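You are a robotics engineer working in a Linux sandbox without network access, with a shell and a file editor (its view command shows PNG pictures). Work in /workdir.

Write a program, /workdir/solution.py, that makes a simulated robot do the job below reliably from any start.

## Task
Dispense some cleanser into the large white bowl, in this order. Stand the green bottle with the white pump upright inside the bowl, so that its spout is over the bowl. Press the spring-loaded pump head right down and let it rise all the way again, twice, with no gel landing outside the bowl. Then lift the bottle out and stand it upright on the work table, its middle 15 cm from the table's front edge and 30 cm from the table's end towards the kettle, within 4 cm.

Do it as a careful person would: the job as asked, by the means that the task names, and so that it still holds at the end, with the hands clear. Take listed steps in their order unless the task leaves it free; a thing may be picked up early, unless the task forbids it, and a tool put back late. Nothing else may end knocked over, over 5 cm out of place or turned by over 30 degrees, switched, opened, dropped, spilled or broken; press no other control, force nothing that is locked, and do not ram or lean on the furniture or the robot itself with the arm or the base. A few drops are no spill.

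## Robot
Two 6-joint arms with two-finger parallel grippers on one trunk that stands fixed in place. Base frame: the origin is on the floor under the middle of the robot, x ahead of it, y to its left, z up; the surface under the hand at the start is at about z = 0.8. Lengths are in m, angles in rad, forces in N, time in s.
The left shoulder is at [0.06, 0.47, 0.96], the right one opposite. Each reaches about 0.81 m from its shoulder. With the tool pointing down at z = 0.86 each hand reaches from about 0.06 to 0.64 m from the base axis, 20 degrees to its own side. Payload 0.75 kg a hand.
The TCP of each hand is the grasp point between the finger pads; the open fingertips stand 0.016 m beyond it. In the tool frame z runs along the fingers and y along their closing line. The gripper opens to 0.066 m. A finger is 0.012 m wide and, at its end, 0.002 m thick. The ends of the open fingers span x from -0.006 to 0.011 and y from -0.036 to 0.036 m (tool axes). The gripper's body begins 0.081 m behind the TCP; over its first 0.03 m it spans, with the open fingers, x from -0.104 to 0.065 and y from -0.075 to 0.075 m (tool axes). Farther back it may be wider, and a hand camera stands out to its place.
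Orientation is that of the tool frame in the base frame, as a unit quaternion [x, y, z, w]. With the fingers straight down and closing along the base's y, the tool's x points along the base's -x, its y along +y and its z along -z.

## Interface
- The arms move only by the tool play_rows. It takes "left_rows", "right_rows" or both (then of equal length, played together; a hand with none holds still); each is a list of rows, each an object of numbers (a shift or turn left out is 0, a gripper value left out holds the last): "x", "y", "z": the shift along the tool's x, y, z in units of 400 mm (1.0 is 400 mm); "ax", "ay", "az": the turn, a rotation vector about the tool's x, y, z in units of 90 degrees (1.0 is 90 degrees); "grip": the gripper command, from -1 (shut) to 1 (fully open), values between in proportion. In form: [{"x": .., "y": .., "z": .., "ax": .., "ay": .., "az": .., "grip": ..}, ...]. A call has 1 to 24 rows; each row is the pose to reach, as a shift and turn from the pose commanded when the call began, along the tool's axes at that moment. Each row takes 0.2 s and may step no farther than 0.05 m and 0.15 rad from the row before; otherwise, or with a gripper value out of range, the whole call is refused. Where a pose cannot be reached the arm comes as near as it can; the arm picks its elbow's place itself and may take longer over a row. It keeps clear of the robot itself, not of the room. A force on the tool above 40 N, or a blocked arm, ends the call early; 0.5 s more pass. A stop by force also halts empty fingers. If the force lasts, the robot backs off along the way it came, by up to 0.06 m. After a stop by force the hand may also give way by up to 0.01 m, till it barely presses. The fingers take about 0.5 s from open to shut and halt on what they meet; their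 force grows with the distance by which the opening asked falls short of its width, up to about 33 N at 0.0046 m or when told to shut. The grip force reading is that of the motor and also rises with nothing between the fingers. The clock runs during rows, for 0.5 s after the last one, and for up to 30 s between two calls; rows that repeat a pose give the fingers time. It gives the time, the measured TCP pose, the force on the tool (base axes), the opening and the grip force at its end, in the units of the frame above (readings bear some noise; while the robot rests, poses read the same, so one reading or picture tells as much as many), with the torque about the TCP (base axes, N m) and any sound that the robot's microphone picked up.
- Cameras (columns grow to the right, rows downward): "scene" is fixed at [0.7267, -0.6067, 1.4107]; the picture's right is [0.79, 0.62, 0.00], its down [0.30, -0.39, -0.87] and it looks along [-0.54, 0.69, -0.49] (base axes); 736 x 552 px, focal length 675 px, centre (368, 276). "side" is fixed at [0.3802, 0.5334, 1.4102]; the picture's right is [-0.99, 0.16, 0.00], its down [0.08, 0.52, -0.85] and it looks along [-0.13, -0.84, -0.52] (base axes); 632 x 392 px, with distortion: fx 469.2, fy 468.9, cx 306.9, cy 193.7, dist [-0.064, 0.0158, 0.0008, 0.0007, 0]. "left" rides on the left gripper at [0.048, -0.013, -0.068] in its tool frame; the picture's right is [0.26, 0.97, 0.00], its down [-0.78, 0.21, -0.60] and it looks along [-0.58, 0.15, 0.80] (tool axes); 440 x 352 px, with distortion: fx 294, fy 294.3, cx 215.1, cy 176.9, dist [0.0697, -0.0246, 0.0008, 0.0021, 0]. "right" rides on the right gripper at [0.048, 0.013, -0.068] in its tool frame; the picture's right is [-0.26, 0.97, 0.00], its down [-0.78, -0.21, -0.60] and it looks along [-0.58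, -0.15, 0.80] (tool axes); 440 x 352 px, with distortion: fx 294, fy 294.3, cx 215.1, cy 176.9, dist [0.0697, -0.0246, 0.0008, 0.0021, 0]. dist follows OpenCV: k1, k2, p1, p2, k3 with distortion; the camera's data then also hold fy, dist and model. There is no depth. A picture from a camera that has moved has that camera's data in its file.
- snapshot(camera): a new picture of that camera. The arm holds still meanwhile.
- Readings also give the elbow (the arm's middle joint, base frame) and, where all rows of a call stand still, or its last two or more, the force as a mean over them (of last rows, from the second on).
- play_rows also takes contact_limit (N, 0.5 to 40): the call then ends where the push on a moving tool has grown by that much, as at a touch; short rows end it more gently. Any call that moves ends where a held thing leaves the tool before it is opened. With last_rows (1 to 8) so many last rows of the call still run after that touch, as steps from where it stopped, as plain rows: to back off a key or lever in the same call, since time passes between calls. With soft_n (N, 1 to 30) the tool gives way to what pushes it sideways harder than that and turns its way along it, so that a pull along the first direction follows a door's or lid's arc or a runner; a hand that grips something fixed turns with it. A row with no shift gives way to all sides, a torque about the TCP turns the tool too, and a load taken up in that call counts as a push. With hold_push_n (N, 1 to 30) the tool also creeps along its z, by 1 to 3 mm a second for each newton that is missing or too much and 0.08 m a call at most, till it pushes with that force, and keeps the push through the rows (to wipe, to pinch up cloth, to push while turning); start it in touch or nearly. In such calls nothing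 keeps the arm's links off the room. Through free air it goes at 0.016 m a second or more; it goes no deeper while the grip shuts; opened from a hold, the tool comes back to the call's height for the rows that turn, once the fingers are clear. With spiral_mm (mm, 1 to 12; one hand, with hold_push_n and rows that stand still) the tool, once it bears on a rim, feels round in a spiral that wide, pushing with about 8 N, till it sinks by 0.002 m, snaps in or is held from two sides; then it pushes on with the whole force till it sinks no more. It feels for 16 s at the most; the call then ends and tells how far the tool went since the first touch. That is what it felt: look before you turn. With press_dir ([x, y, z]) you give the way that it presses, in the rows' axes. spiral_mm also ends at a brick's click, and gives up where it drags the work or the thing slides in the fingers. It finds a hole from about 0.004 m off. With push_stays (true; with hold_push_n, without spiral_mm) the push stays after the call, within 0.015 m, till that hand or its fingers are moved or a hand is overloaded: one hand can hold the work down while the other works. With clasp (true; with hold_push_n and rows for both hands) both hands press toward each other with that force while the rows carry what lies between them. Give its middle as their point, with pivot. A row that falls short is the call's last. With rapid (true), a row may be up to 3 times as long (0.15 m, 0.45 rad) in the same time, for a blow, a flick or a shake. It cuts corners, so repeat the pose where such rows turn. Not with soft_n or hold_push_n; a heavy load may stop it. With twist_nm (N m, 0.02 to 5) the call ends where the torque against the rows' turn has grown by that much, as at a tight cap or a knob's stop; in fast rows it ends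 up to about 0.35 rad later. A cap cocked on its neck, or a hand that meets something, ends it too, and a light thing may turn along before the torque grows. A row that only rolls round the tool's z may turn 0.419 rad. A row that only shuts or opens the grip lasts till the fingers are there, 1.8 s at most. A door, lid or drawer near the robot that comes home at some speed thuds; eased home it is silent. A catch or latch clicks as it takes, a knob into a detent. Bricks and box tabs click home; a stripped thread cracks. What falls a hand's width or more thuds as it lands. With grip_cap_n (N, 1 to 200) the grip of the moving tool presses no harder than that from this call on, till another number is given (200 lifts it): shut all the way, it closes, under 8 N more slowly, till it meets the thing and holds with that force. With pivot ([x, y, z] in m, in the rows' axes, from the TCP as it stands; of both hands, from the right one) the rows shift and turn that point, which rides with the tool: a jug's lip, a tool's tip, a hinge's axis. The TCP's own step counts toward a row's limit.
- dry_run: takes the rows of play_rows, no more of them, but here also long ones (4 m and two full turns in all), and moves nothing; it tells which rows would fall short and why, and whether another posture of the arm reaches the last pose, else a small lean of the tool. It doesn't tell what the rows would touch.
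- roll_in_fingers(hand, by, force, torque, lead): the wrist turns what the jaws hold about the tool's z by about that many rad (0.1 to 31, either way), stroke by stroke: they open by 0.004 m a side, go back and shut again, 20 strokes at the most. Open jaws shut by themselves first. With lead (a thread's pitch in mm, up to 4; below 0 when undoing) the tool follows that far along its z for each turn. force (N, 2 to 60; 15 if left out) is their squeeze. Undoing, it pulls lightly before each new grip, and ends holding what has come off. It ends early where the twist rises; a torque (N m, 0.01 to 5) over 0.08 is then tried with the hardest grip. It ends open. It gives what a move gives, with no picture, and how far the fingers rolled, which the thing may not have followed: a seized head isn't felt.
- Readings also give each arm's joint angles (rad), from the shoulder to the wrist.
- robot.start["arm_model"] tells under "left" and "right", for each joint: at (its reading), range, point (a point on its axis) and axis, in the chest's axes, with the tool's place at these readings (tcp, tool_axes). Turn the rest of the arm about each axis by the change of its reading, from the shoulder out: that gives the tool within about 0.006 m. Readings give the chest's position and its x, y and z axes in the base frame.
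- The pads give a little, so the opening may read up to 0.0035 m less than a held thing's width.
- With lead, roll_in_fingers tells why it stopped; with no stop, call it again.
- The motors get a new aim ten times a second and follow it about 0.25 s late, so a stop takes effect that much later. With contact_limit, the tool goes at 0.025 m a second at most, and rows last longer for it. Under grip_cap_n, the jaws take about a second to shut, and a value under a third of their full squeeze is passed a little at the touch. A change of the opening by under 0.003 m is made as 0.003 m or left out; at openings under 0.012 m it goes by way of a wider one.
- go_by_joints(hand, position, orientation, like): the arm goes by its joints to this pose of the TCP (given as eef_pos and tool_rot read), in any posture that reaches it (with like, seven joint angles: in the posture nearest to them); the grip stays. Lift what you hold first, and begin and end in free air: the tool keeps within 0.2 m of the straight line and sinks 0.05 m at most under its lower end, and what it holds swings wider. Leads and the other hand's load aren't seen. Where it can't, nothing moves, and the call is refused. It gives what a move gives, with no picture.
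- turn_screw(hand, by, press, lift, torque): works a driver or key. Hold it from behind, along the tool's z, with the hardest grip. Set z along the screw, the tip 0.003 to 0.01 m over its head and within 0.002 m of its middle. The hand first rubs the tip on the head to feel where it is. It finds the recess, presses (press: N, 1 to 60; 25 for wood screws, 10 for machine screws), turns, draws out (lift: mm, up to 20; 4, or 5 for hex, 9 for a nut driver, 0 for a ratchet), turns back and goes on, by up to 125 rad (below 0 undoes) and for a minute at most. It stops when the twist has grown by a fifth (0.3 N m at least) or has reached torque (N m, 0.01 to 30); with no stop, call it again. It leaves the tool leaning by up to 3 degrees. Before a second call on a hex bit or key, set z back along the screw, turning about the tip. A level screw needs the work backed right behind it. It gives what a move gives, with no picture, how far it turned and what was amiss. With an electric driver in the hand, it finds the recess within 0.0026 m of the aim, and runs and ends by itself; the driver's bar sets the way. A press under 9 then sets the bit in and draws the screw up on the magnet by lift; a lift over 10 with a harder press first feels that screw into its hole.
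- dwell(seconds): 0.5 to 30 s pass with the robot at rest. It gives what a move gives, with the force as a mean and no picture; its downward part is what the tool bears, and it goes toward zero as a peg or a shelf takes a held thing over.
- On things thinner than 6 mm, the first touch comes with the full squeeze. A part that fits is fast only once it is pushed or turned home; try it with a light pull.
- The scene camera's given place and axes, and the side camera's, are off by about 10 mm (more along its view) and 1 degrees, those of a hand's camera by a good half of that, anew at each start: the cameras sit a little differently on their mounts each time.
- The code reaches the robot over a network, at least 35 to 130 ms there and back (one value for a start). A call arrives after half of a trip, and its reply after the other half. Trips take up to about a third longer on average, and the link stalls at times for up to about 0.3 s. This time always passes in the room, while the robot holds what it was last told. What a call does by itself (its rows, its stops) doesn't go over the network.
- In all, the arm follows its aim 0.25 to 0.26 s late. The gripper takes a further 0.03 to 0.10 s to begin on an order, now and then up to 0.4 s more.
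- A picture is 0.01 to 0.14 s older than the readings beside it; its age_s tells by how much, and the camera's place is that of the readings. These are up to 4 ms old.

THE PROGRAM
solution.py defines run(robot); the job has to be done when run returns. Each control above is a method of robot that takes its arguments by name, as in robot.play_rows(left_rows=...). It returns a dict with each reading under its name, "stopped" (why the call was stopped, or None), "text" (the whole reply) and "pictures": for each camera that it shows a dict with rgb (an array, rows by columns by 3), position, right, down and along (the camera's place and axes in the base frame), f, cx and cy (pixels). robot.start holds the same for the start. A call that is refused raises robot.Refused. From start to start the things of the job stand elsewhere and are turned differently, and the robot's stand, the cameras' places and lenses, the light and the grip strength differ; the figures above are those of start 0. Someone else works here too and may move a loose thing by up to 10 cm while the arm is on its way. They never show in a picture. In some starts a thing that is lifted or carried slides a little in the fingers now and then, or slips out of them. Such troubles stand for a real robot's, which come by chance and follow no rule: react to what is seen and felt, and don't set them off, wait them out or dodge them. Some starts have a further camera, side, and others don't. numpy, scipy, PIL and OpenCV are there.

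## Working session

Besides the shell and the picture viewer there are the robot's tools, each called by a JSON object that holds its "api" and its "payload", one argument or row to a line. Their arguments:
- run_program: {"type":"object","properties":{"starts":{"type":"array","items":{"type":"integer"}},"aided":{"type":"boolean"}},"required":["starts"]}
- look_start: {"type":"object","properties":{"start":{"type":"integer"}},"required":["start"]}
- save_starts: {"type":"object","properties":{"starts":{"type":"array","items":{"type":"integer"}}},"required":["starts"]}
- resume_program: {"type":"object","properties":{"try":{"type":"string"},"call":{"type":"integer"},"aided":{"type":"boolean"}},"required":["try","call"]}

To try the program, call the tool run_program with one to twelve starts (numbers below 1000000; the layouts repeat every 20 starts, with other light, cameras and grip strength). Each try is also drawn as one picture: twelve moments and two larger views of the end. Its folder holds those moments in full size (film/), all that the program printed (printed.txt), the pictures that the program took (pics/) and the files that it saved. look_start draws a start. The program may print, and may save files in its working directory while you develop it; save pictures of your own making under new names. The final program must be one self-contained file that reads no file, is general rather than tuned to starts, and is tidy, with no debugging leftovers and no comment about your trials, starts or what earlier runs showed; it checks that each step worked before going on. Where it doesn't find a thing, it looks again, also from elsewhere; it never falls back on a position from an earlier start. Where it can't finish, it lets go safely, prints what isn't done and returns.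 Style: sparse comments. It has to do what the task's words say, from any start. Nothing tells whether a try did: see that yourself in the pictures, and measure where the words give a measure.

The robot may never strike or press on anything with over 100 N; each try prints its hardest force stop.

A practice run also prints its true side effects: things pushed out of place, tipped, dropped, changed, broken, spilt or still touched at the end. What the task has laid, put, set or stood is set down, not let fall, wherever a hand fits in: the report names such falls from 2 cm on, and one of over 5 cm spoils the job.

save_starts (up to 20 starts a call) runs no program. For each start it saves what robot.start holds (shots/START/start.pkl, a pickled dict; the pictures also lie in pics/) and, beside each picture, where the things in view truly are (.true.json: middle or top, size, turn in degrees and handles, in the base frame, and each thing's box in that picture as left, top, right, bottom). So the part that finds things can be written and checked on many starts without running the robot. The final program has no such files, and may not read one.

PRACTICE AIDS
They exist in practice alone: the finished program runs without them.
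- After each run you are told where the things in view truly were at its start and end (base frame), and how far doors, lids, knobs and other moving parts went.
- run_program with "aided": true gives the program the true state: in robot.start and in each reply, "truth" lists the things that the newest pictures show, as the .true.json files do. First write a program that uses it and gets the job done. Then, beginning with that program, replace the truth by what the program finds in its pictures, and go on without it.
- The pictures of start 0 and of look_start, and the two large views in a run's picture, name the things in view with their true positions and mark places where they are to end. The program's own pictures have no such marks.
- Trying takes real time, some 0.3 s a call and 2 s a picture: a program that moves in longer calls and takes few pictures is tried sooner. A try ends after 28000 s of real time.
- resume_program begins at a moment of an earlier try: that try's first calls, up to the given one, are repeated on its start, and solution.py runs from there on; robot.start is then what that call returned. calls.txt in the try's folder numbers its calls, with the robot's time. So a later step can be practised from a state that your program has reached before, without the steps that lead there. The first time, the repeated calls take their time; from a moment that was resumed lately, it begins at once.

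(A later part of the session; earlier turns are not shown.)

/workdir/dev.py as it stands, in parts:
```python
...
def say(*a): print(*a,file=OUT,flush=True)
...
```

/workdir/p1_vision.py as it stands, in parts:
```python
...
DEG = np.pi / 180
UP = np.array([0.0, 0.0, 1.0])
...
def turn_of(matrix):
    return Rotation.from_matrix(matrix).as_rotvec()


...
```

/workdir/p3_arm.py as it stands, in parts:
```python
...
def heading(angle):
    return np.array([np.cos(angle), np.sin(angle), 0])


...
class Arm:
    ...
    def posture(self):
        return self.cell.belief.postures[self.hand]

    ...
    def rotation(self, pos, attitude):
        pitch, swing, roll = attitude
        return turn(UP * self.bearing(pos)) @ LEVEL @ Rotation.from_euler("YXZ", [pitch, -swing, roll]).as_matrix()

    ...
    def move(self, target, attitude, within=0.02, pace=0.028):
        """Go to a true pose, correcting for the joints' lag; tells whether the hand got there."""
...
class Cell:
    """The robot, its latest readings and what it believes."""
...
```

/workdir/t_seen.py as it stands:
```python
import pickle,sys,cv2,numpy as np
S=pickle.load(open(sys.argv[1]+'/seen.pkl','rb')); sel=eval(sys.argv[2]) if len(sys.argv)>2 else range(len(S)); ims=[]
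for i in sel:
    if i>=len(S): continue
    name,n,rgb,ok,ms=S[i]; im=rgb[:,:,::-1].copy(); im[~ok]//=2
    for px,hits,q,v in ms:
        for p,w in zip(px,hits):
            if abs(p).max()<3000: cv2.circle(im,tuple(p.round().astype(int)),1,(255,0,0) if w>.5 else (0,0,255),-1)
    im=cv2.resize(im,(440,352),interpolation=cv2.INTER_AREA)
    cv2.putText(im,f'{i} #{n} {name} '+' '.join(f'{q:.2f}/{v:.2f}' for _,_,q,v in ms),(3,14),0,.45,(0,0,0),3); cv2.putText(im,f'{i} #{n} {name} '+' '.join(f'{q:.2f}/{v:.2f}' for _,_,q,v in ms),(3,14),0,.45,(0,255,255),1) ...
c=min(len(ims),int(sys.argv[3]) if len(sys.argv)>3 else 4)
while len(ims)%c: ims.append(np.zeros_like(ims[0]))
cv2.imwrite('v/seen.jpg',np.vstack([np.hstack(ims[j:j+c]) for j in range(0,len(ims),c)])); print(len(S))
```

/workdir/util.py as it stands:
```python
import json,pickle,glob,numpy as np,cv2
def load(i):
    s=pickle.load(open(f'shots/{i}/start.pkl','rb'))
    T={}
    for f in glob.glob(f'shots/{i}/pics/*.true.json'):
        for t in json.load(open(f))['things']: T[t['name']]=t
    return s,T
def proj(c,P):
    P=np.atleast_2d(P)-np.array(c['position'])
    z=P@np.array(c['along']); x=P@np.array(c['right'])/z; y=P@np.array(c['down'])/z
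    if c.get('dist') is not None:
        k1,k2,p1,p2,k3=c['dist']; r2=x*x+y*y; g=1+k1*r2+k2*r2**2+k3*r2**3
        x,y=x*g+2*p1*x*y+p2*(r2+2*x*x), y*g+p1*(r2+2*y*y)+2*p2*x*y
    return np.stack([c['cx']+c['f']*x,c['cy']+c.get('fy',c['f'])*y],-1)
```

```bash
cd /workdir && cut -c1-170 runs/008_start0/dev.txt | grep -B6 -A200 PRESS | grep -v "^--"; python3 t_seen.py runs/008_start0 "[19,20,21,22,24,27,30,31,32,34,36,38]" 4
```

```text
     fuse right bottle q0.83 v0.36 mis2.2 True [ 392.  -219.8  808.1] [0.1 0. ]
#53 65.4 r n3 d48.9 [ 388.8 -223.3 1035.6] [55.1 -0.8  0.1] q5 0.75 F [-8.4, -7.9, -2.5] 0.0 19.9  [0.389, -0.221, 0.878] 0 -0.0
     miss right bottle (np.float64(0.77), np.float64(0.15))
#55 66.9 r n2 d16.1 [ 390.1 -218.  1026. ] [54.6 -0.4  0.2] q5 0.7 F [-0.1, 1.7, 6.7] 0.0 19.9  [0.389, -0.221, 0.878] 0 -0.0
#56 67.9 r n2 d7.6 [ 389.4 -221.5 1019.6] [54.8 -0.4  0.2] q5 0.68 F [0.1, 0.0, 6.7] 0.0 20.1  [0.389, -0.221, 0.878] 0 -0.0
     fuse right bottle q0.72 v0.29 mis0.6 True [ 392.  -219.7  807.9] [ 0. -0.]
PRESS 55 [ 0.3892 -0.222   1.0114]
#58 69.5 r n2 d4.2 [ 389.5 -223.7 1013.9] [54.9 -0.7 -0.3] q5 0.66 F [1.7, 0.6, 6.4] 0.0 19.8  [0.389, -0.221, 0.878] 0 -0.0
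#59 70.5 r n2 d4.4 [ 389.3 -222.2 1010.6] [54.9 -0.4  0.1] q5 0.66 F [-1.8, -1.3, 3.2] 0.0 19.8  [0.389, -0.221, 0.878] 0 0.001
#61 72.2 r n2 d4.0 [ 389.2 -221.8 1009.1] [54.8 -0.6  0.2] q5 0.65 F [2.2, -0.1, 8.5] 0.0 20.0  [0.389, -0.221, 0.878] 0 0.0025
#62 73.2 r n2 d4.0 [ 389.2 -221.8 1007. ] [54.6 -0.5  0.2] q5 0.63 F [-0.1, -0.9, 9.5] 0.0 19.7  [0.389, -0.22, 0.878] 0 0.0045
#64 74.8 r n2 d4.0 [ 389.2 -221.9 1004.5] [54.6 -0.5  0.2] q5 0.62 F [1.7, -0.7, 11.1] 0.0 20.0  [0.389, -0.22, 0.878] 0 0.0069
#65 76.0 r n2 d4.0 [ 389.4 -221.7 1002.9] [54.6 -0.4 -0.4] q5 0.62 F [-1.5, -1.3, 12.4] 0.0 20.0  [0.389, -0.22, 0.878] 0 0.0085
#67 77.5 r n2 d4.0 [ 389.4 -221.6 1000.8] [54.9 -0.4 -0.1] q5 0.62 F [-3.9, -2.5, 12.3] 0.0 20.0  [0.389, -0.22, 0.878] 0 0.0107
#68 78.5 r n2 d4.0 [ 389.8 -221.5  999.6] [54.6 -0.7  0.2] q5 0.61 F [-0.3, -2.3, 18.0] 0.0 20.3  [0.389, -0.22, 0.878] 0 0.0118
#70 80.1 r n2 d4.1 [ 389.9 -221.   998.3] [54.2 -0.6  0. ] q5 0.6 F [-1.9, -1.4, 20.0] 0.0 20.2  [0.389, -0.22, 0.878] 0 0.013
#71 81.2 r n2 d4.2 [ 390.2 -221.1  998.1] [54.1 -0.2  0.1] q5 0.59 F [-4.2, -2.6, 21.1] 0.0 20.0  [0.389, -0.22, 0.878] 0 0.013
#73 83.0 r n2 d4.4 [ 390.2 -221.2  997.9] [54.2 -0.6  0.1] q5 0.59 F [-1.8, -3.4, 21.4] 0.0 20.0  [0.389, -0.22, 0.878] 0 0.013
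#74 84.0 r n2 d4.2 [ 390.  -221.3  997.9] [54.2 -0.6  0.1] q5 0.59 F [-2.5, -1.0, 24.1] 0.0 19.3  [0.389, -0.22, 0.878] 0 0.013
#76 85.7 r n2 d4.2 [ 389.9 -221.3  997.8] [54.3 -0.5  0.2] q5 0.59 F [3.7, 1.8, 30.7] 0.0 20.0  [0.389, -0.22, 0.878] 0 0.013
#77 86.7 r n2 d4.1 [ 389.8 -221.4  997.8] [54.4 -0.4  0.3] q5 0.6 F [-2.5, -2.4, 28.4] 0.0 19.9  [0.389, -0.22, 0.878] 0 0.013
#79 88.3 r n2 d4.2 [ 389.8 -221.3  997.8] [54.3 -0.7  0.2] q5 0.6 F [-1.9, -3.8, 32.7] 0.0 19.9  [0.389, -0.22, 0.878] 0 0.013
#80 89.8 r n2 d4.1 [ 390.7 -220.5 1000.9] [53.9 -0.4 -0.1] q5 0.59 F [-0.8, -1.1, 4.1] 0.0007 2.7 stopped in row 2 (right hand): the force on the tool passed its limit at
#81 91.0 r n3 d30.5 [ 388.  -223.1 1016.9] [56.9 -0.6  0.1] q5 0.72 F [2.8, 1.4, -9.4] 0.0 0.0  [0.389, -0.22, 0.878] 0 -0.0
#82 92.1 r n2 d14.6 [ 389.5 -222.3 1031.1] [55.2 -0.5  0.1] q5 0.73 F [1.5, 1.6, -7.8] 0.0 0.1  [0.389, -0.22, 0.878] 0 -0.0
     fuse right bottle q0.72 v0.18 mis0.4 True [ 392.  -219.6  807.9] [0. 0.]
#84 94.5 r n6 d49.1 [ 352.9 -248.  1055.5] [34.3 -0.2  0.1] q5 0.31 F [11.1, 5.6, 3.1] 0.0 0.0  [0.389, -0.22, 0.878] 0 -0.0
#85 95.5 r n2 d0.0 [ 352.7 -248.1 1055.3] [34.3 -0.2  0.1] q5 0.31 F [11.6, 7.0, 3.3] 0.0 0.0  [0.389, -0.22, 0.878] 0 -0.0
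     miss right bottle (np.float64(0.82), np.float64(0.1))
#87 97.3 r n3 d44.3 [ 379.  -226.2 1039.5] [33.8 -0.1  0.2] q5 0.21 F [-9.5, -5.9, -2.2] 0.0 0.0  [0.389, -0.22, 0.878] 0 -0.0
#88 98.3 r n2 d7.9 [ 386.1 -225.8 1035.2] [34.7 -0.6  0.2] q5 0.22 F [-7.8, -7.4, -4.4] 0.0 0.0  [0.389, -0.22, 0.878] 0 -0.0
     miss right bottle (np.float64(0.83), np.float64(0.1))
#90 99.9 r n2 d18.2 [ 385.6 -223.5 1021.4] [34.7 -0.1  0.2] q5 0.16 F [0.3, -0.8, 7.0] 0.0 0.1  [0.389, -0.22, 0.878] 0 -0.0
#91 101.0 r n2 d4.8 [ 383.8 -224.6 1016.4] [35.   0.2  0.5] q5 0.15 F [0.4, 0.5, 7.6] 0.0 0.0  [0.389, -0.22, 0.878] 0 -0.0
     fuse right bottle q0.75 v0.21 mis0.2 True [ 392.  -219.6  807.9] [ 0. -0.]
PRESS 35 [ 0.3845 -0.2253  1.009 ]
#93 102.4 r n2 d4.1 [ 385.2 -226.3 1012.5] [35.3 -0.2  0.3] q5 0.15 F [0.3, 0.9, 7.5] 0.0 0.1  [0.389, -0.22, 0.878] 0 -0.0
#94 103.5 r n2 d4.2 [ 384.3 -224.7 1009.8] [34.8 -0.2 -0. ] q5 0.12 F [-1.0, -0.2, 8.4] 0.0 0.0  [0.389, -0.22, 0.878] 0 0.0001
#96 105.4 r n2 d4.1 [ 384.1 -225.1 1007.3] [34.4 -0.2  0.3] q5 0.1 F [0.1, -0.4, 9.7] 0.0 0.0  [0.389, -0.22, 0.878] 0 0.0023
#97 106.4 r n2 d4.0 [ 384.3 -224.9 1005.2] [34.5 -0.1  0. ] q5 0.1 F [-0.1, -0.6, 11.3] 0.0 0.1  [0.389, -0.22, 0.878] 0 0.0043
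#99 108.1 r n2 d4.1 [ 383.5 -224.3 1003. ] [34.7  0.   0.4] q5 0.09 F [0.3, 0.6, 11.2] 0.0 0.0  [0.389, -0.22, 0.878] 0 0.0065
#100 109.1 r n2 d4.3 [ 384.7 -225.3 1001.2] [34.7  0.2  0.2] q5 0.09 F [-3.8, -2.8, 10.4] 0.0 0.0  [0.389, -0.22, 0.878] 0 0.0083
#102 110.8 r n2 d4.1 [ 386.  -225.7 1000.4] [34.6 -0.1  0.5] q5 0.08 F [0.6, -0.4, 15.2] 0.0 0.0  [0.389, -0.22, 0.878] 0 0.0091
#103 111.8 r n2 d4.3 [ 384.8 -226.   998.3] [34.5 -0.2 -0.2] q5 0.07 F [0.4, -0.1, 17.0] 0.0 0.1  [0.389, -0.22, 0.878] 0 0.0111
#105 113.4 r n2 d4.2 [ 384.  -224.5  997.5] [34.3 -0.   0.5] q5 0.06 F [-2.1, -0.9, 16.7] 0.0 0.1  [0.389, -0.22, 0.878] 0 0.0121
#106 114.5 r n2 d4.1 [ 383.8 -224.   996.2] [34.5 -0.1  0.6] q5 0.06 F [-1.0, 0.3, 20.7] 0.0 0.1  [0.389, -0.22, 0.878] 0 0.013
#108 116.1 r n2 d4.2 [ 383.8 -224.   996.2] [34.4 -0.1  0.4] q5 0.06 F [-1.9, 0.6, 23.6] 0.0 0.1  [0.389, -0.22, 0.878] 0 0.013
#109 117.1 r n2 d4.2 [ 384.9 -225.   996.1] [34.3  0.1 -0.1] q5 0.05 F [-4.8, -2.8, 24.1] 0.0 0.0  [0.389, -0.22, 0.878] 0 0.013
#111 118.8 r n2 d4.1 [ 385.4 -225.4  996. ] [34.3  0.1  0.4] q5 0.05 F [-4.2, -4.5, 26.9] 0.0 0.1  [0.389, -0.22, 0.878] 0 0.013
#112 119.8 r n2 d4.1 [ 385.7 -225.8  996.2] [34.2 -0.   0.2] q5 0.05 F [-4.3, -3.7, 33.0] 0.0 0.0  [0.389, -0.22, 0.878] 0 0.013
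#114 121.5 r n2 d4.4 [ 384.8 -224.4  995.8] [34.2 -0.1  0.1] q5 0.05 F [-5.8, -3.4, 33.4] 0.0 0.1  [0.389, -0.22, 0.878] 0 0.013
#115 122.6 r n2 d4.1 [ 384.9 -224.5  995.8] [34.1 -0.1  0.2] q5 0.05 F [-6.9, -4.5, 30.7] 0.0 0.1  [0.389, -0.22, 0.878] 0 0.013
#117 124.5 r n3 d33.2 [ 381.2 -229.   997. ] [39.8 -0.2 -0. ] q5 0.21 F [0.7, -1.1, 8.8] 0.0 0.1  [0.389, -0.22, 0.878] 0 0.013
#118 125.7 r n3 d32.4 [ 381.8 -226.4 1007.2] [38.8  0.1  0.1] q5 0.23 F [0.1, 2.3, -6.2] 0.0 0.1  [0.389, -0.22, 0.878] 0 0.003
#119 126.8 r n2 d22.0 [ 383.9 -226.7 1021.8] [36.4 -0.2  0.2] q5 0.21 F [3.1, 0.9, -6.3] 0.0 0.0  [0.389, -0.22, 0.878] 0 -0.0
#120 127.8 r n2 d7.4 [ 384.2 -224.3 1029.6] [35.  -0.   0.1] q5 0.2 F [3.1, 3.8, -5.8] 0.0 0.0  [0.389, -0.22, 0.878] 0 -0.0
     miss right bottle (np.float64(0.79), np.float64(0.13))
41
```

View /workdir/v/seen.jpg

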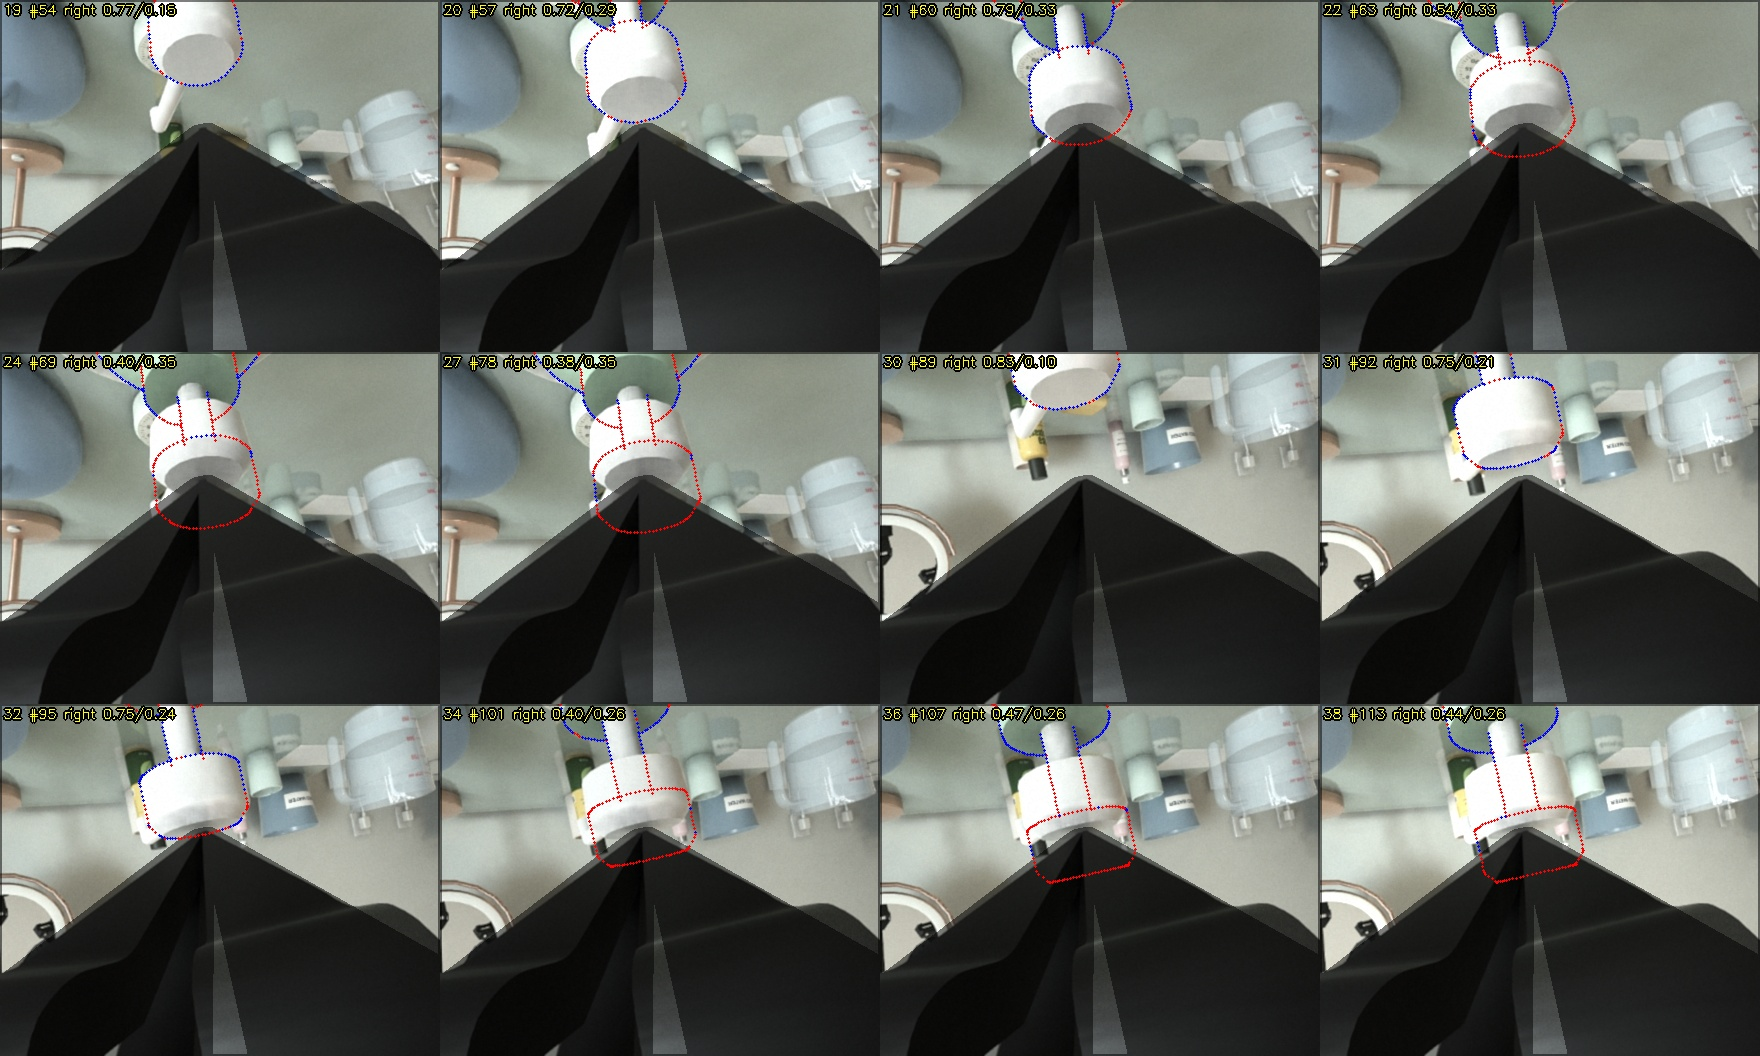

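View /workdir/runs/008_start0/film.png

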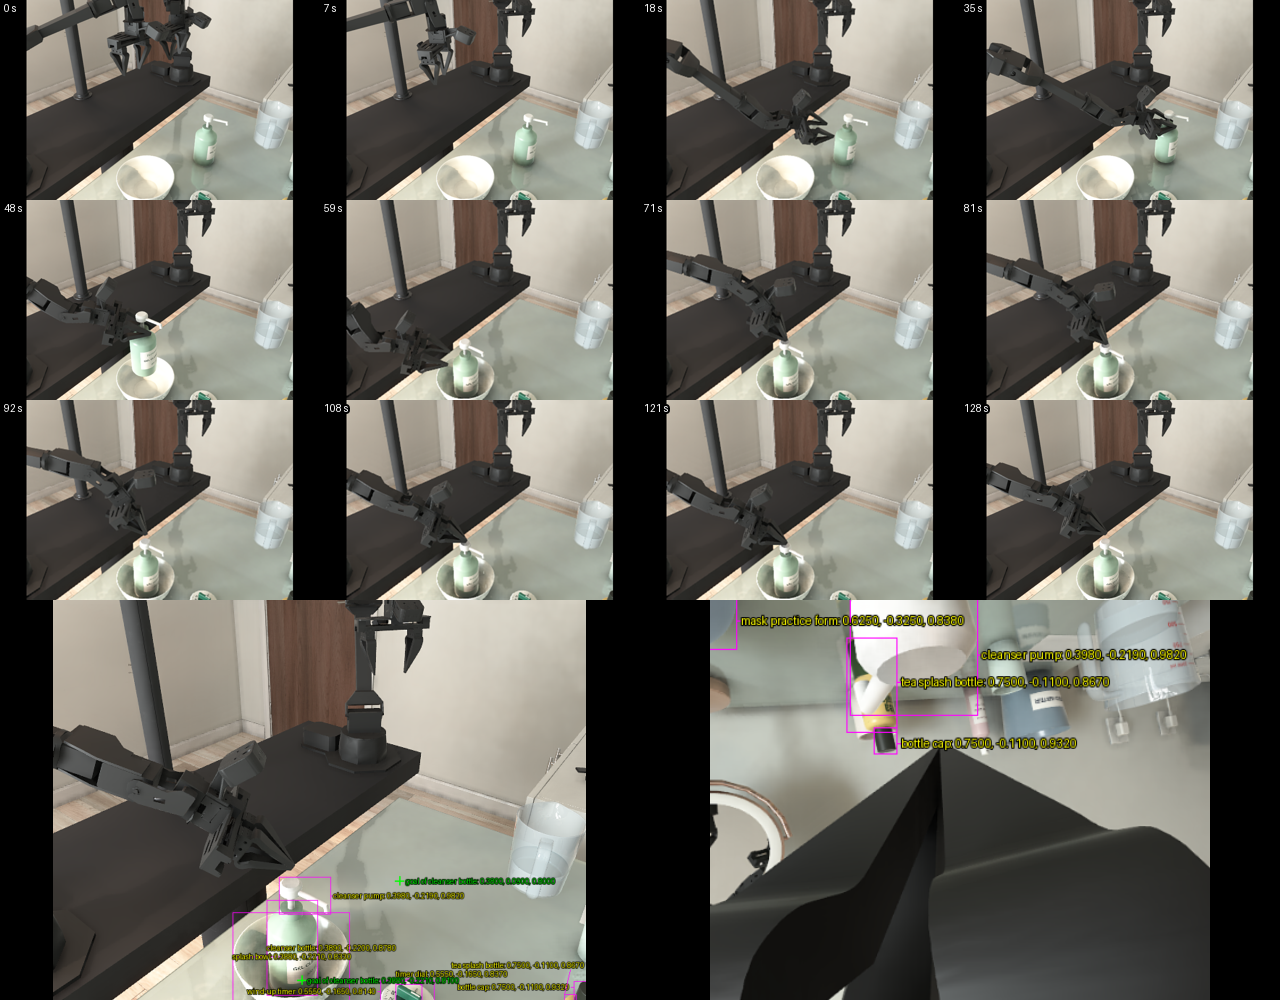

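```bash
cd /workdir && ls runs/008_start0/film runs/008_start0 | head -40; python3 - <<'E'
import cv2,glob,numpy as np
f=sorted(glob.glob('runs/008_start0/film/*'))
ims=[cv2.imread(x) for x in f]; print([i.shape for i in ims][:14])
sel=[i for i in ims if i.shape==ims[0].shape][5:13]
h,w=ims[0].shape[:2]
c=[cv2.resize(i[int(h*.66):,int(w*.3):int(w*.6)],None,fx=2,fy=2,interpolation=cv2.INTER_CUBIC) for i in sel]
while len(c)<8:c.append(c[0]*0)
cv2.imwrite('v/gel.jpg',np.vstack([np.hstack(c[:4]),np.hstack(c[4:8])]))
E
```

```text
runs/008_start0:
calls.txt
dev.txt
film
film.png
log.pkl
pics
printed.txt
seen.pkl
solution.py

runs/008_start0/film:
00_0s.png
01_7s.png
02_18s.png
03_35s.png
04_48s.png
05_59s.png
06_71s.png
07_81s.png
08_92s.png
09_108s.png
10_121s.png
11_128s.png
[(400, 640, 3), (400, 640, 3), (400, 640, 3), (400, 640, 3), (400, 640, 3), (400, 640, 3), (400, 640, 3), (400, 640, 3), (400, 640, 3), (400, 640, 3), (400, 640, 3), (400, 640, 3)]
```

View /workdir/v/gel.jpg

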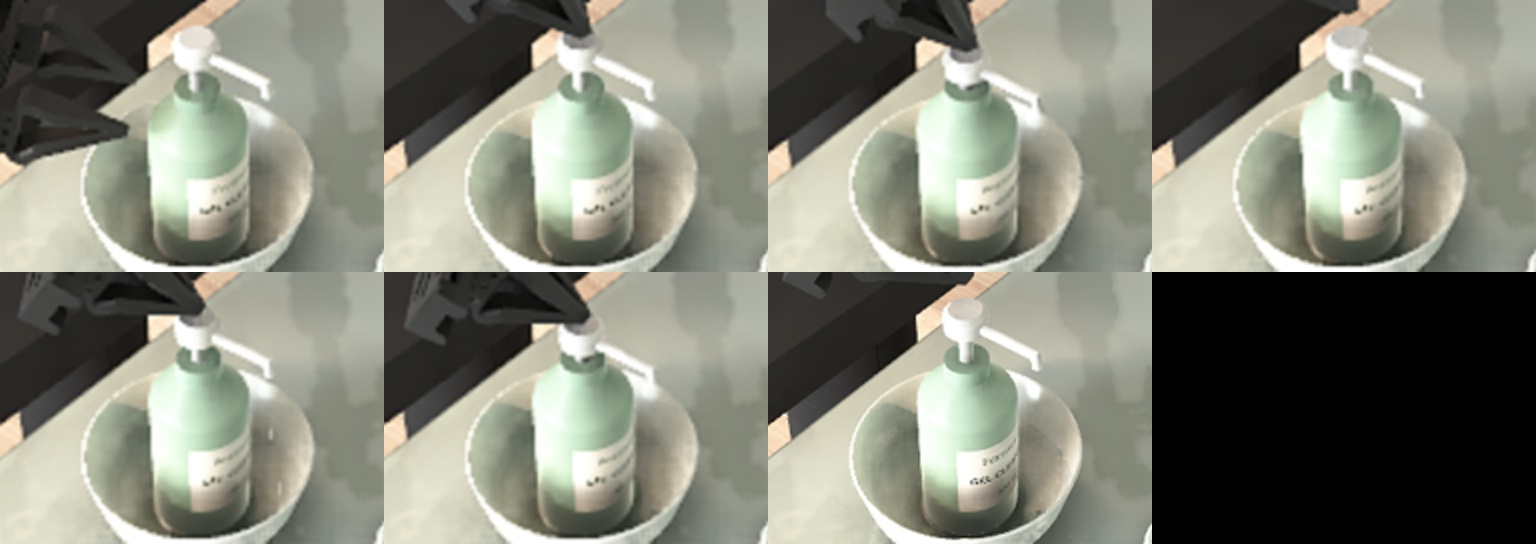

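```bash
cd /workdir && cat t_sp.py; python3 t_sp.py | head -30; python3 - <<'E'
from util import *
for i in range(20):
    s,T=load(i); t=T['work table']['top'] if 'top' in T['work table'] else T['work table']['centre']
    g=np.array([t[0]-.37+.142,t[1]+.649-.29]); sh=np.array([.06,-.47]); b=np.array(T['cleanser bottle']['centre'][:2]); w=np.array(T['splash bowl']['centre'][:2])
    print(i,'goal',g.round(2),'r goal %.3f bottle %.3f bowl %.3f'%tuple(np.linalg.norm(p-sh) for p in (g,b,w)),'b-w %.2f g-w %.2f g-b %.2f'%(np.linalg.norm(b-w),np.linalg.norm(g-w),np.linalg.norm(g-b)),'L %.2f %.2f'%(np.linalg.norm(b-[.06,.47]),np.linalg.norm(w-[.06,.47])))
print(s['arm_model']['right']['range'])
E
```

```text
from t_err import *
out=[];lab=[]
for st in D:
    for d in D[st]:
        m=d['ms'][0]; v=d['v']
        if m is None or m.quality<.6: continue
        t=m.middle-m.rot@BOTTLE.middle; eye=-m.rot.T@t; yaw=np.radians(d['T']['cleanser bottle']['yaw'])
        f=least_squares(lambda x:np.r_[resid(d,x[:3],x[3:]),x/[.005,.005,.005,.1,.1,.1]],np.zeros(6)); R,p=tool(d['e'],d['h']); Rw=d['M'][0]@(turn(f.x[3:])@R).T
        u=unit(np.cross(np.cross(m.rot[:,2],Rw@[np.cos(yaw),np.sin(yaw),0]),m.rot[:,2])); w=np.cross(m.rot[:,2],u)
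        side=abs(w@unit(m.middle))
        s,z=np.meshgrid(np.arange(-.02,.08,.0002),np.arange(.2,.12,-.0002))
        px=v.pixels(t+s[...,None]*u+z[...,None]*m.rot[:,2]).astype(np.float32)
        im=cv2.remap(v.rgb[:,:,::-1].copy(),px,None,cv2.INTER_CUBIC)
        for k in range(0,500,50): im[::4,k]=(0,0,255)
        for k in range(0,400,50): im[k,::4]=(0,0,255)
        out.append((side/np.linalg.norm(m.middle)**.3,im))
        a,z=np.meshgrid(np.radians(np.arange(-125,125,.5)),np.arange(.12,0,-.0005))
        px=v.pixels(t+.036*(np.cos(a)[...,None]*u+np.sin(a)[...,None]*w)+z[...,None]*m.rot[:,2]).astype(np.float32)
        im=cv2.remap(v.rgb[:,:,::-1].copy(),px,None,cv2.INTER_CUBIC)
        for k in range(10,500,40): im[::4,k]=(0,0,255)
        for k in range(0,240,40): im[k,::4]=(0,0,255)
        lab.append((-u@unit(m.middle),im))
out.sort(key=lambda x:-x[0]); lab.sort(key=lambda x:-x[0])
cv2.imwrite('v/z.jpg',np.vstack([np.hstack([o[1] for o in out[:6:2]]),np.hstack([o[1] for o in lab[:3]])]))
0 goal [0.38 0.09] r goal 0.645 bottle 0.624 bowl 0.412 b-w 0.24 g-w 0.31 g-b 0.11 L 0.61 0.76
1 goal [0.48 0.14] r goal 0.741 bottle 0.724 bowl 0.533 b-w 0.20 g-w 0.26 g-b 0.10 L 0.63 0.71
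2 goal [0.38 0.09] r goal 0.645 bottle 0.608 bowl 0.433 b-w 0.18 g-w 0.24 g-b 0.09 L 0.59 0.68
3 goal [0.43 0.19] r goal 0.757 bottle 0.711 bowl 0.448 b-w 0.27 g-w 0.33 g-b 0.08 L 0.53 0.67
4 goal [0.43 0.09] r goal 0.671 bottle 0.626 bowl 0.416 b-w 0.23 g-w 0.31 g-b 0.13 L 0.66 0.77
5 goal [0.48 0.14] r goal 0.741 bottle 0.734 bowl 0.468 b-w 0.32 g-w 0.39 g-b 0.12 L 0.66 0.83
6 goal [0.48 0.14] r goal 0.741 bottle 0.756 bowl 0.474 b-w 0.30 g-w 0.34 g-b 0.14 L 0.68 0.77
7 goal [0.48 0.19] r goal 0.782 bottle 0.758 bowl 0.492 b-w 0.30 g-w 0.38 g-b 0.14 L 0.64 0.78
8 goal [0.43 0.14] r goal 0.713 bottle 0.674 bowl 0.500 b-w 0.19 g-w 0.25 g-b 0.08 L 0.57 0.68
9 goal [0.43 0.19] r goal 0.757 bottle 0.731 bowl 0.458 b-w 0.28 g-w 0.33 g-b 0.12 L 0.59 0.69
10 goal [0.43 0.14] r goal 0.713 bottle 0.703 bowl 0.506 b-w 0.20 g-w 0.22 g-b 0.13 L 0.63 0.62
11 goal [0.43 0.14] r goal 0.713 bottle 0.654 bowl 0.457 b-w 0.24 g-w 0.34 g-b 0.12 L 0.60 0.77
12 goal [0.43 0.09] r goal 0.671 bottle 0.665 bowl 0.476 b-w 0.20 g-w 0.27 g-b 0.14 L 0.67 0.76
13 goal [0.43 0.14] r goal 0.713 bottle 0.675 bowl 0.452 b-w 0.23 g-w 0.30 g-b 0.12 L 0.61 0.70
14 goal [0.48 0.14] r goal 0.741 bottle 0.719 bowl 0.535 b-w 0.22 g-w 0.32 g-b 0.14 L 0.67 0.78
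15 goal [0.43 0.14] r goal 0.713 bottle 0.648 bowl 0.402 b-w 0.31 g-w 0.41 g-b 0.11 L 0.60 0.82
16 goal [0.43 0.14] r goal 0.713 bottle 0.709 bowl 0.408 b-w 0.33 g-w 0.38 g-b 0.13 L 0.63 0.78
17 goal [0.38 0.14] r goal 0.689 bottle 0.670 bowl 0.410 b-w 0.26 g-w 0.29 g-b 0.17 L 0.63 0.67
18 goal [0.38 0.09] r goal 0.645 bottle 0.649 bowl 0.378 b-w 0.32 g-w 0.38 g-b 0.13 L 0.62 0.82
19 goal [0.43 0.09] r goal 0.671 bottle 0.622 bowl 0.407 b-w 0.29 g-w 0.40 g-b 0.12 L 0.65 0.86
[[-3.05433, 3.05433], [-1.81514, 1.22173], [0.0, 0.0], [0.03491, 3.10669], [-3.05433, 3.05433], [-1.8326, 2.19911], [-3.05433, 3.05433]]
```

```bash
cd /workdir && python3 - <<'E'
import numpy as np
from scipy.spatial import cKDTree
def finger(o):
    P=[]
    for s in np.arange(0,.097,.0015):
        for a in np.linspace(0,1,25):
            for b in np.linspace(0,1,15):
                P.append([(-.0029-.347*s)*(1-a)+(.0069+.21*s)*a,o/2+.0927*s*(1-b)+(.0022+.409*s)*b,.0164-s])
    for x in np.arange(-.104,.065,.002):
        for y in np.arange(0,.075,.002): P.append([x,y,-.081])
    return cKDTree(P)
F={o:finger(o) for o in (.029,.038,.048,.066)}
for pitch,grip in ((14,(.002,-.006)),(14,(.003,-.002)),(10,(.003,-.002)),(6,(.003,-.002))):
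  p=np.radians(pitch); print('pitch',pitch,grip)
  for op in (.066,.048):
    row=[]
    for th in (0,5,10,15,20,30,40,50,55,60,65,70,75,80):
        t=np.radians(th); r=np.r_[np.linspace(.015,.057,20),[.057]*5]; z=np.r_[[.1755]*20,np.linspace(.1686,.1755,5)]-.139
        best=1
        for o,back in [(op,b) for b in np.arange(0,.07,.005)]+[(o,0) for o in F if o<op]:
            f=-r*np.cos(t)+back
            pts=np.c_[-f*np.sin(p)-z*np.cos(p)+grip[0],r*np.sin(t),f*np.cos(p)-z*np.sin(p)+grip[1]]
            best=min(best,F[o].query(pts)[0].min()-.0036)
        row.append(f'{th}:{best*1000:.0f}')
    print('  ',op,*row)
E
```

```text
pitch 14 (0.002, -0.006)
   0.066 0:7 5:8 10:8 15:4 20:-1 30:-3 40:-3 50:-3 55:-3 60:-3 65:-3 70:-1 75:1 80:5
   0.048 0:7 5:8 10:8 15:4 20:-1 30:-3 40:-3 50:-3 55:-3 60:-3 65:-0 70:4 75:7 80:11
pitch 14 (0.003, -0.002)
   0.066 0:11 5:12 10:8 15:3 20:-1 30:-3 40:-3 50:-3 55:-3 60:-3 65:-3 70:-1 75:2 80:6
   0.048 0:11 5:12 10:8 15:3 20:-1 30:-3 40:-3 50:-3 55:-3 60:-2 65:1 70:5 75:9 80:11
pitch 10 (0.003, -0.002)
   0.066 0:13 5:13 10:8 15:3 20:-2 30:-3 40:-3 50:-3 55:-3 60:-3 65:-1 70:1 75:4 80:7
   0.048 0:13 5:13 10:8 15:3 20:-2 30:-3 40:-3 50:-3 55:-3 60:-2 65:2 70:6 75:10 80:13
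pitch 6 (0.003, -0.002)
   0.066 0:15 5:13 10:8 15:3 20:-2 30:-3 40:-3 50:-3 55:-2 60:-1 65:1 70:3 75:6 80:9
   0.048 0:15 5:13 10:8 15:3 20:-2 30:-3 40:-3 50:-3 55:-2 60:0 65:4 70:8 75:11 80:15
```

```bash
cd /workdir && cat > e4.py <<'E'


def run(robot):
    c=Cell(robot); R=c.arms['right']; L=c.arms['left']
    L.move(np.array([.22,.3,1.15]),(85*DEG,0,0))
    R.move(R.shoulder*[1,1,0]+.42*heading(.6)+UP*1.04,(14*DEG,0,0))
    for be in (15,35,55):
      for z,pi in ((.94,14),(1.035,14),(.96,28),(1.02,45),(1.0,55)):
        out=[]
        for r in (.36,.33,.30,.27,.24,.21,.18):
            pos=R.shoulder*[1,1,0]+r*heading(be*DEG)+UP*z; n=R.posture(); rot=R.rotation(pos,(pi*DEG,0,0))
            v=np.r_[n.rot.T@(pos-n.pos)/.4,turn_of(n.rot.T@rot)/(np.pi/2)]
            t=robot.dry_run(right_rows=[dict(zip(("x","y","z","ax","ay","az"),v.tolist()))])['text']
            out.append((r,t))
        say(be,z,pi)
        for r,t in out: say('    ',r,t[:230].replace('\n',' '))
E
cat p1_vision.py p2_belief.py p3_arm.py e4.py dev.py > solution.py
```

```text
(no output)
```

{"api": "run_program", "payload": {
  "starts": [18]
}}

```text
start 18: the program ran to its end; ended at 22 s after 108 calls; force stops 0; side effects: none; picture: runs/009_start18/film.png
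truly, at the start (base frame, m): cleanser bottle middle [0.485, 0.02, 0.871], turned -12.0 degrees; splash bowl middle [0.39, -0.285, 0.833], turned 158.0 degrees; cleanser pump middle [0.493, 0.018, 0.975], slid to -0.0 (shut 0.0, open 0.013); work table top [0.608, -0.269, 0.8], turned -180.0 degrees; timer dial middle [0.555, -0.165, 0.837], turned to 0.0 degrees (shut 0.0, open 180.0); wind-up timer middle [0.555, -0.165, 0.814], turned -90.0 degrees
truly, at the end (base frame, m): cleanser bottle middle [0.485, 0.02, 0.871], turned -12.0 degrees; splash bowl middle [0.39, -0.285, 0.833], turned 158.0 degrees; cleanser pump middle [0.493, 0.018, 0.975], slid to -0.0 (shut 0.0, open 0.013); work table top [0.608, -0.269, 0.8], turned -180.0 degrees; timer dial middle [0.555, -0.165, 0.837], turned to 0.0 degrees (shut 0.0, open 180.0); wind-up timer middle [0.555, -0.165, 0.814], turned -90.0 degrees; mask practice form middle [0.625, -0.325, 0.838], turned -180.0 degrees; bottle cap middle [0.75, -0.11, 0.932], turned -90.0 degrees; tea splash bottle middle [0.75, -0.11, 0.867], turned -90.0 degrees
truly, parts that move: cleanser pump slides from 0 (shut) to 13 (open) mm: -0 at the start, -0 to -0 on the way, -0 at the end; timer dial turns from 0 (shut) to 180 (open) degrees: 0 at the start, 0 to 0 on the way, 0 at the end
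```

```bash
cd /workdir && sed -n 3,8p runs/009_start18/dev.txt | cut -c1-260; python3 - <<'E'
import re
for l in open('runs/009_start18/dev.txt'):
    if l.startswith('#'): continue
    if not l.startswith('    '): print('\n'+l.strip(),end=': ')
    else:
        p=l.split(); print(p[0],'ok' if 'short' not in l or 'no row' in l.lower() else 'X',end='  ')
E
grep short runs/009_start18/dev.txt | cut -c10-240 | sed 's/[0-9.]\+/N/g' | sort | uniq -c
```

```text
#3 10.7 r n1 d0.6 [ 405.8 -232.4 1047.2] [13.2  0.   0.1] q5 -0.38 F [-0.1, 2.2, 9.1] 0.066 0.0 
15 0.94 14
     0.36 every row is in reach
     0.33 every row is in reach
     0.3 every row is in reach
     0.27 every row is in reach

15 0.94 14: 0.36 ok  0.33 ok  0.3 ok  0.27 ok  0.24 X  0.21 X  0.18 X  
15 1.035 14: 0.36 ok  0.33 ok  0.3 ok  0.27 ok  0.24 X  0.21 ok  0.18 X  
15 0.96 28: 0.36 ok  0.33 ok  0.3 ok  0.27 ok  0.24 ok  0.21 ok  0.18 X  
15 1.02 45: 0.36 ok  0.33 X  0.3 X  0.27 X  0.24 X  0.21 X  0.18 X  
15 1.0 55: 0.36 ok  0.33 ok  0.3 X  0.27 X  0.24 X  0.21 X  0.18 X  
35 0.94 14: 0.36 ok  0.33 ok  0.3 ok  0.27 ok  0.24 X  0.21 X  0.18 X  
35 1.035 14: 0.36 ok  0.33 ok  0.3 ok  0.27 ok  0.24 ok  0.21 ok  0.18 X  
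35 0.96 28: 0.36 ok  0.33 ok  0.3 ok  0.27 ok  0.24 ok  0.21 ok  0.18 X  
35 1.02 45: 0.36 ok  0.33 ok  0.3 ok  0.27 ok  0.24 ok  0.21 ok  0.18 ok  
35 1.0 55: 0.36 ok  0.33 ok  0.3 ok  0.27 ok  0.24 ok  0.21 ok  0.18 ok  
55 0.94 14: 0.36 ok  0.33 ok  0.3 ok  0.27 ok  0.24 X  0.21 X  0.18 X  
55 1.035 14: 0.36 ok  0.33 ok  0.3 ok  0.27 ok  0.24 X  0.21 ok  0.18 X  
55 0.96 28: 0.36 ok  0.33 ok  0.3 ok  0.27 ok  0.24 ok  0.21 ok  0.18 X  
55 1.02 45: 0.36 ok  0.33 ok  0.3 X  0.27 X  0.24 X  0.21 X  0.18 ok  
55 1.0 55: 0.36 ok  0.33 ok  0.3 X  0.27 X  0.24 X  0.21 X  0.18 X        2  right hand would fall short: row N (row N: joint N at its end (N is at the shoulder); short by N m and N rad; no clear posture reaches the last pose from here; it does with the tool turned by [-N, -N, -N] rad a
      1  right hand would fall short: row N (row N: joint N at its end (N is at the shoulder); short by N m and N rad; no clear posture reaches the last pose from here; it does with the tool turned by [-N, -N, -N] rad abo
      1  right hand would fall short: row N (row N: joint N at its end (N is at the shoulder); short by N m and N rad; no clear posture reaches the last pose from here; it does with the tool turned by [-N, N, -N] rad abou
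      1  right hand would fall short: row N (row N: joint N at its end (N is at the shoulder); short by N m and N rad; no clear posture reaches the last pose from here; it does with the tool turned by [-N, N, -N] rad about
      1  right hand would fall short: row N (row N: joint N, N at its end (N is at the shoulder); short by N m and N rad; another posture of the arm reaches the last pose)
     17  right hand would fall short: row N (row N: the arm can't take that pose from this posture; short by N m and N rad; another posture of the arm reaches the last pose)
      1  right hand would fall short: row N (row N: the arm can't take that pose from this posture; short by N m and N rad; no clear posture reaches the last pose from here; it does with the tool turned by [-N, N, N] rad 
      5  right hand would fall short: row N (row N: the arm would meet the robot's body; short by N m and N rad; no clear posture reaches the last pose from here; it does with the tool turned by [-N, N, -N] rad about th
      1  right hand would fall short: row N (row N: the arm would meet the robot's body; short by N m and N rad; no clear posture reaches the last pose from here; it does with the tool turned by [-N, N, -N] rad about the
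      1  right hand would fall short: row N (row N: the arm would meet the robot's body; short by N m and N rad; no clear posture reaches the last pose from here; it does with the tool turned by [-N, N, -N] rad about the 
      1  right hand would fall short: row N (row N: the arm would meet the robot's body; short by N m and N rad; no clear posture reaches the last pose from here; it does with the tool turned by [-N, N, N] rad about the b
      1  right hand would fall short: row N (row N: the arm would meet the robot's body; short by N m and N rad; no clear posture reaches the last pose from here; it does with the tool turned by [-N, N, N] rad about the ba
      4 right hand would fall short: row N (row N: the arm can't take that pose from this posture; short by N m and N rad; another posture of the arm reaches the last pose)
```

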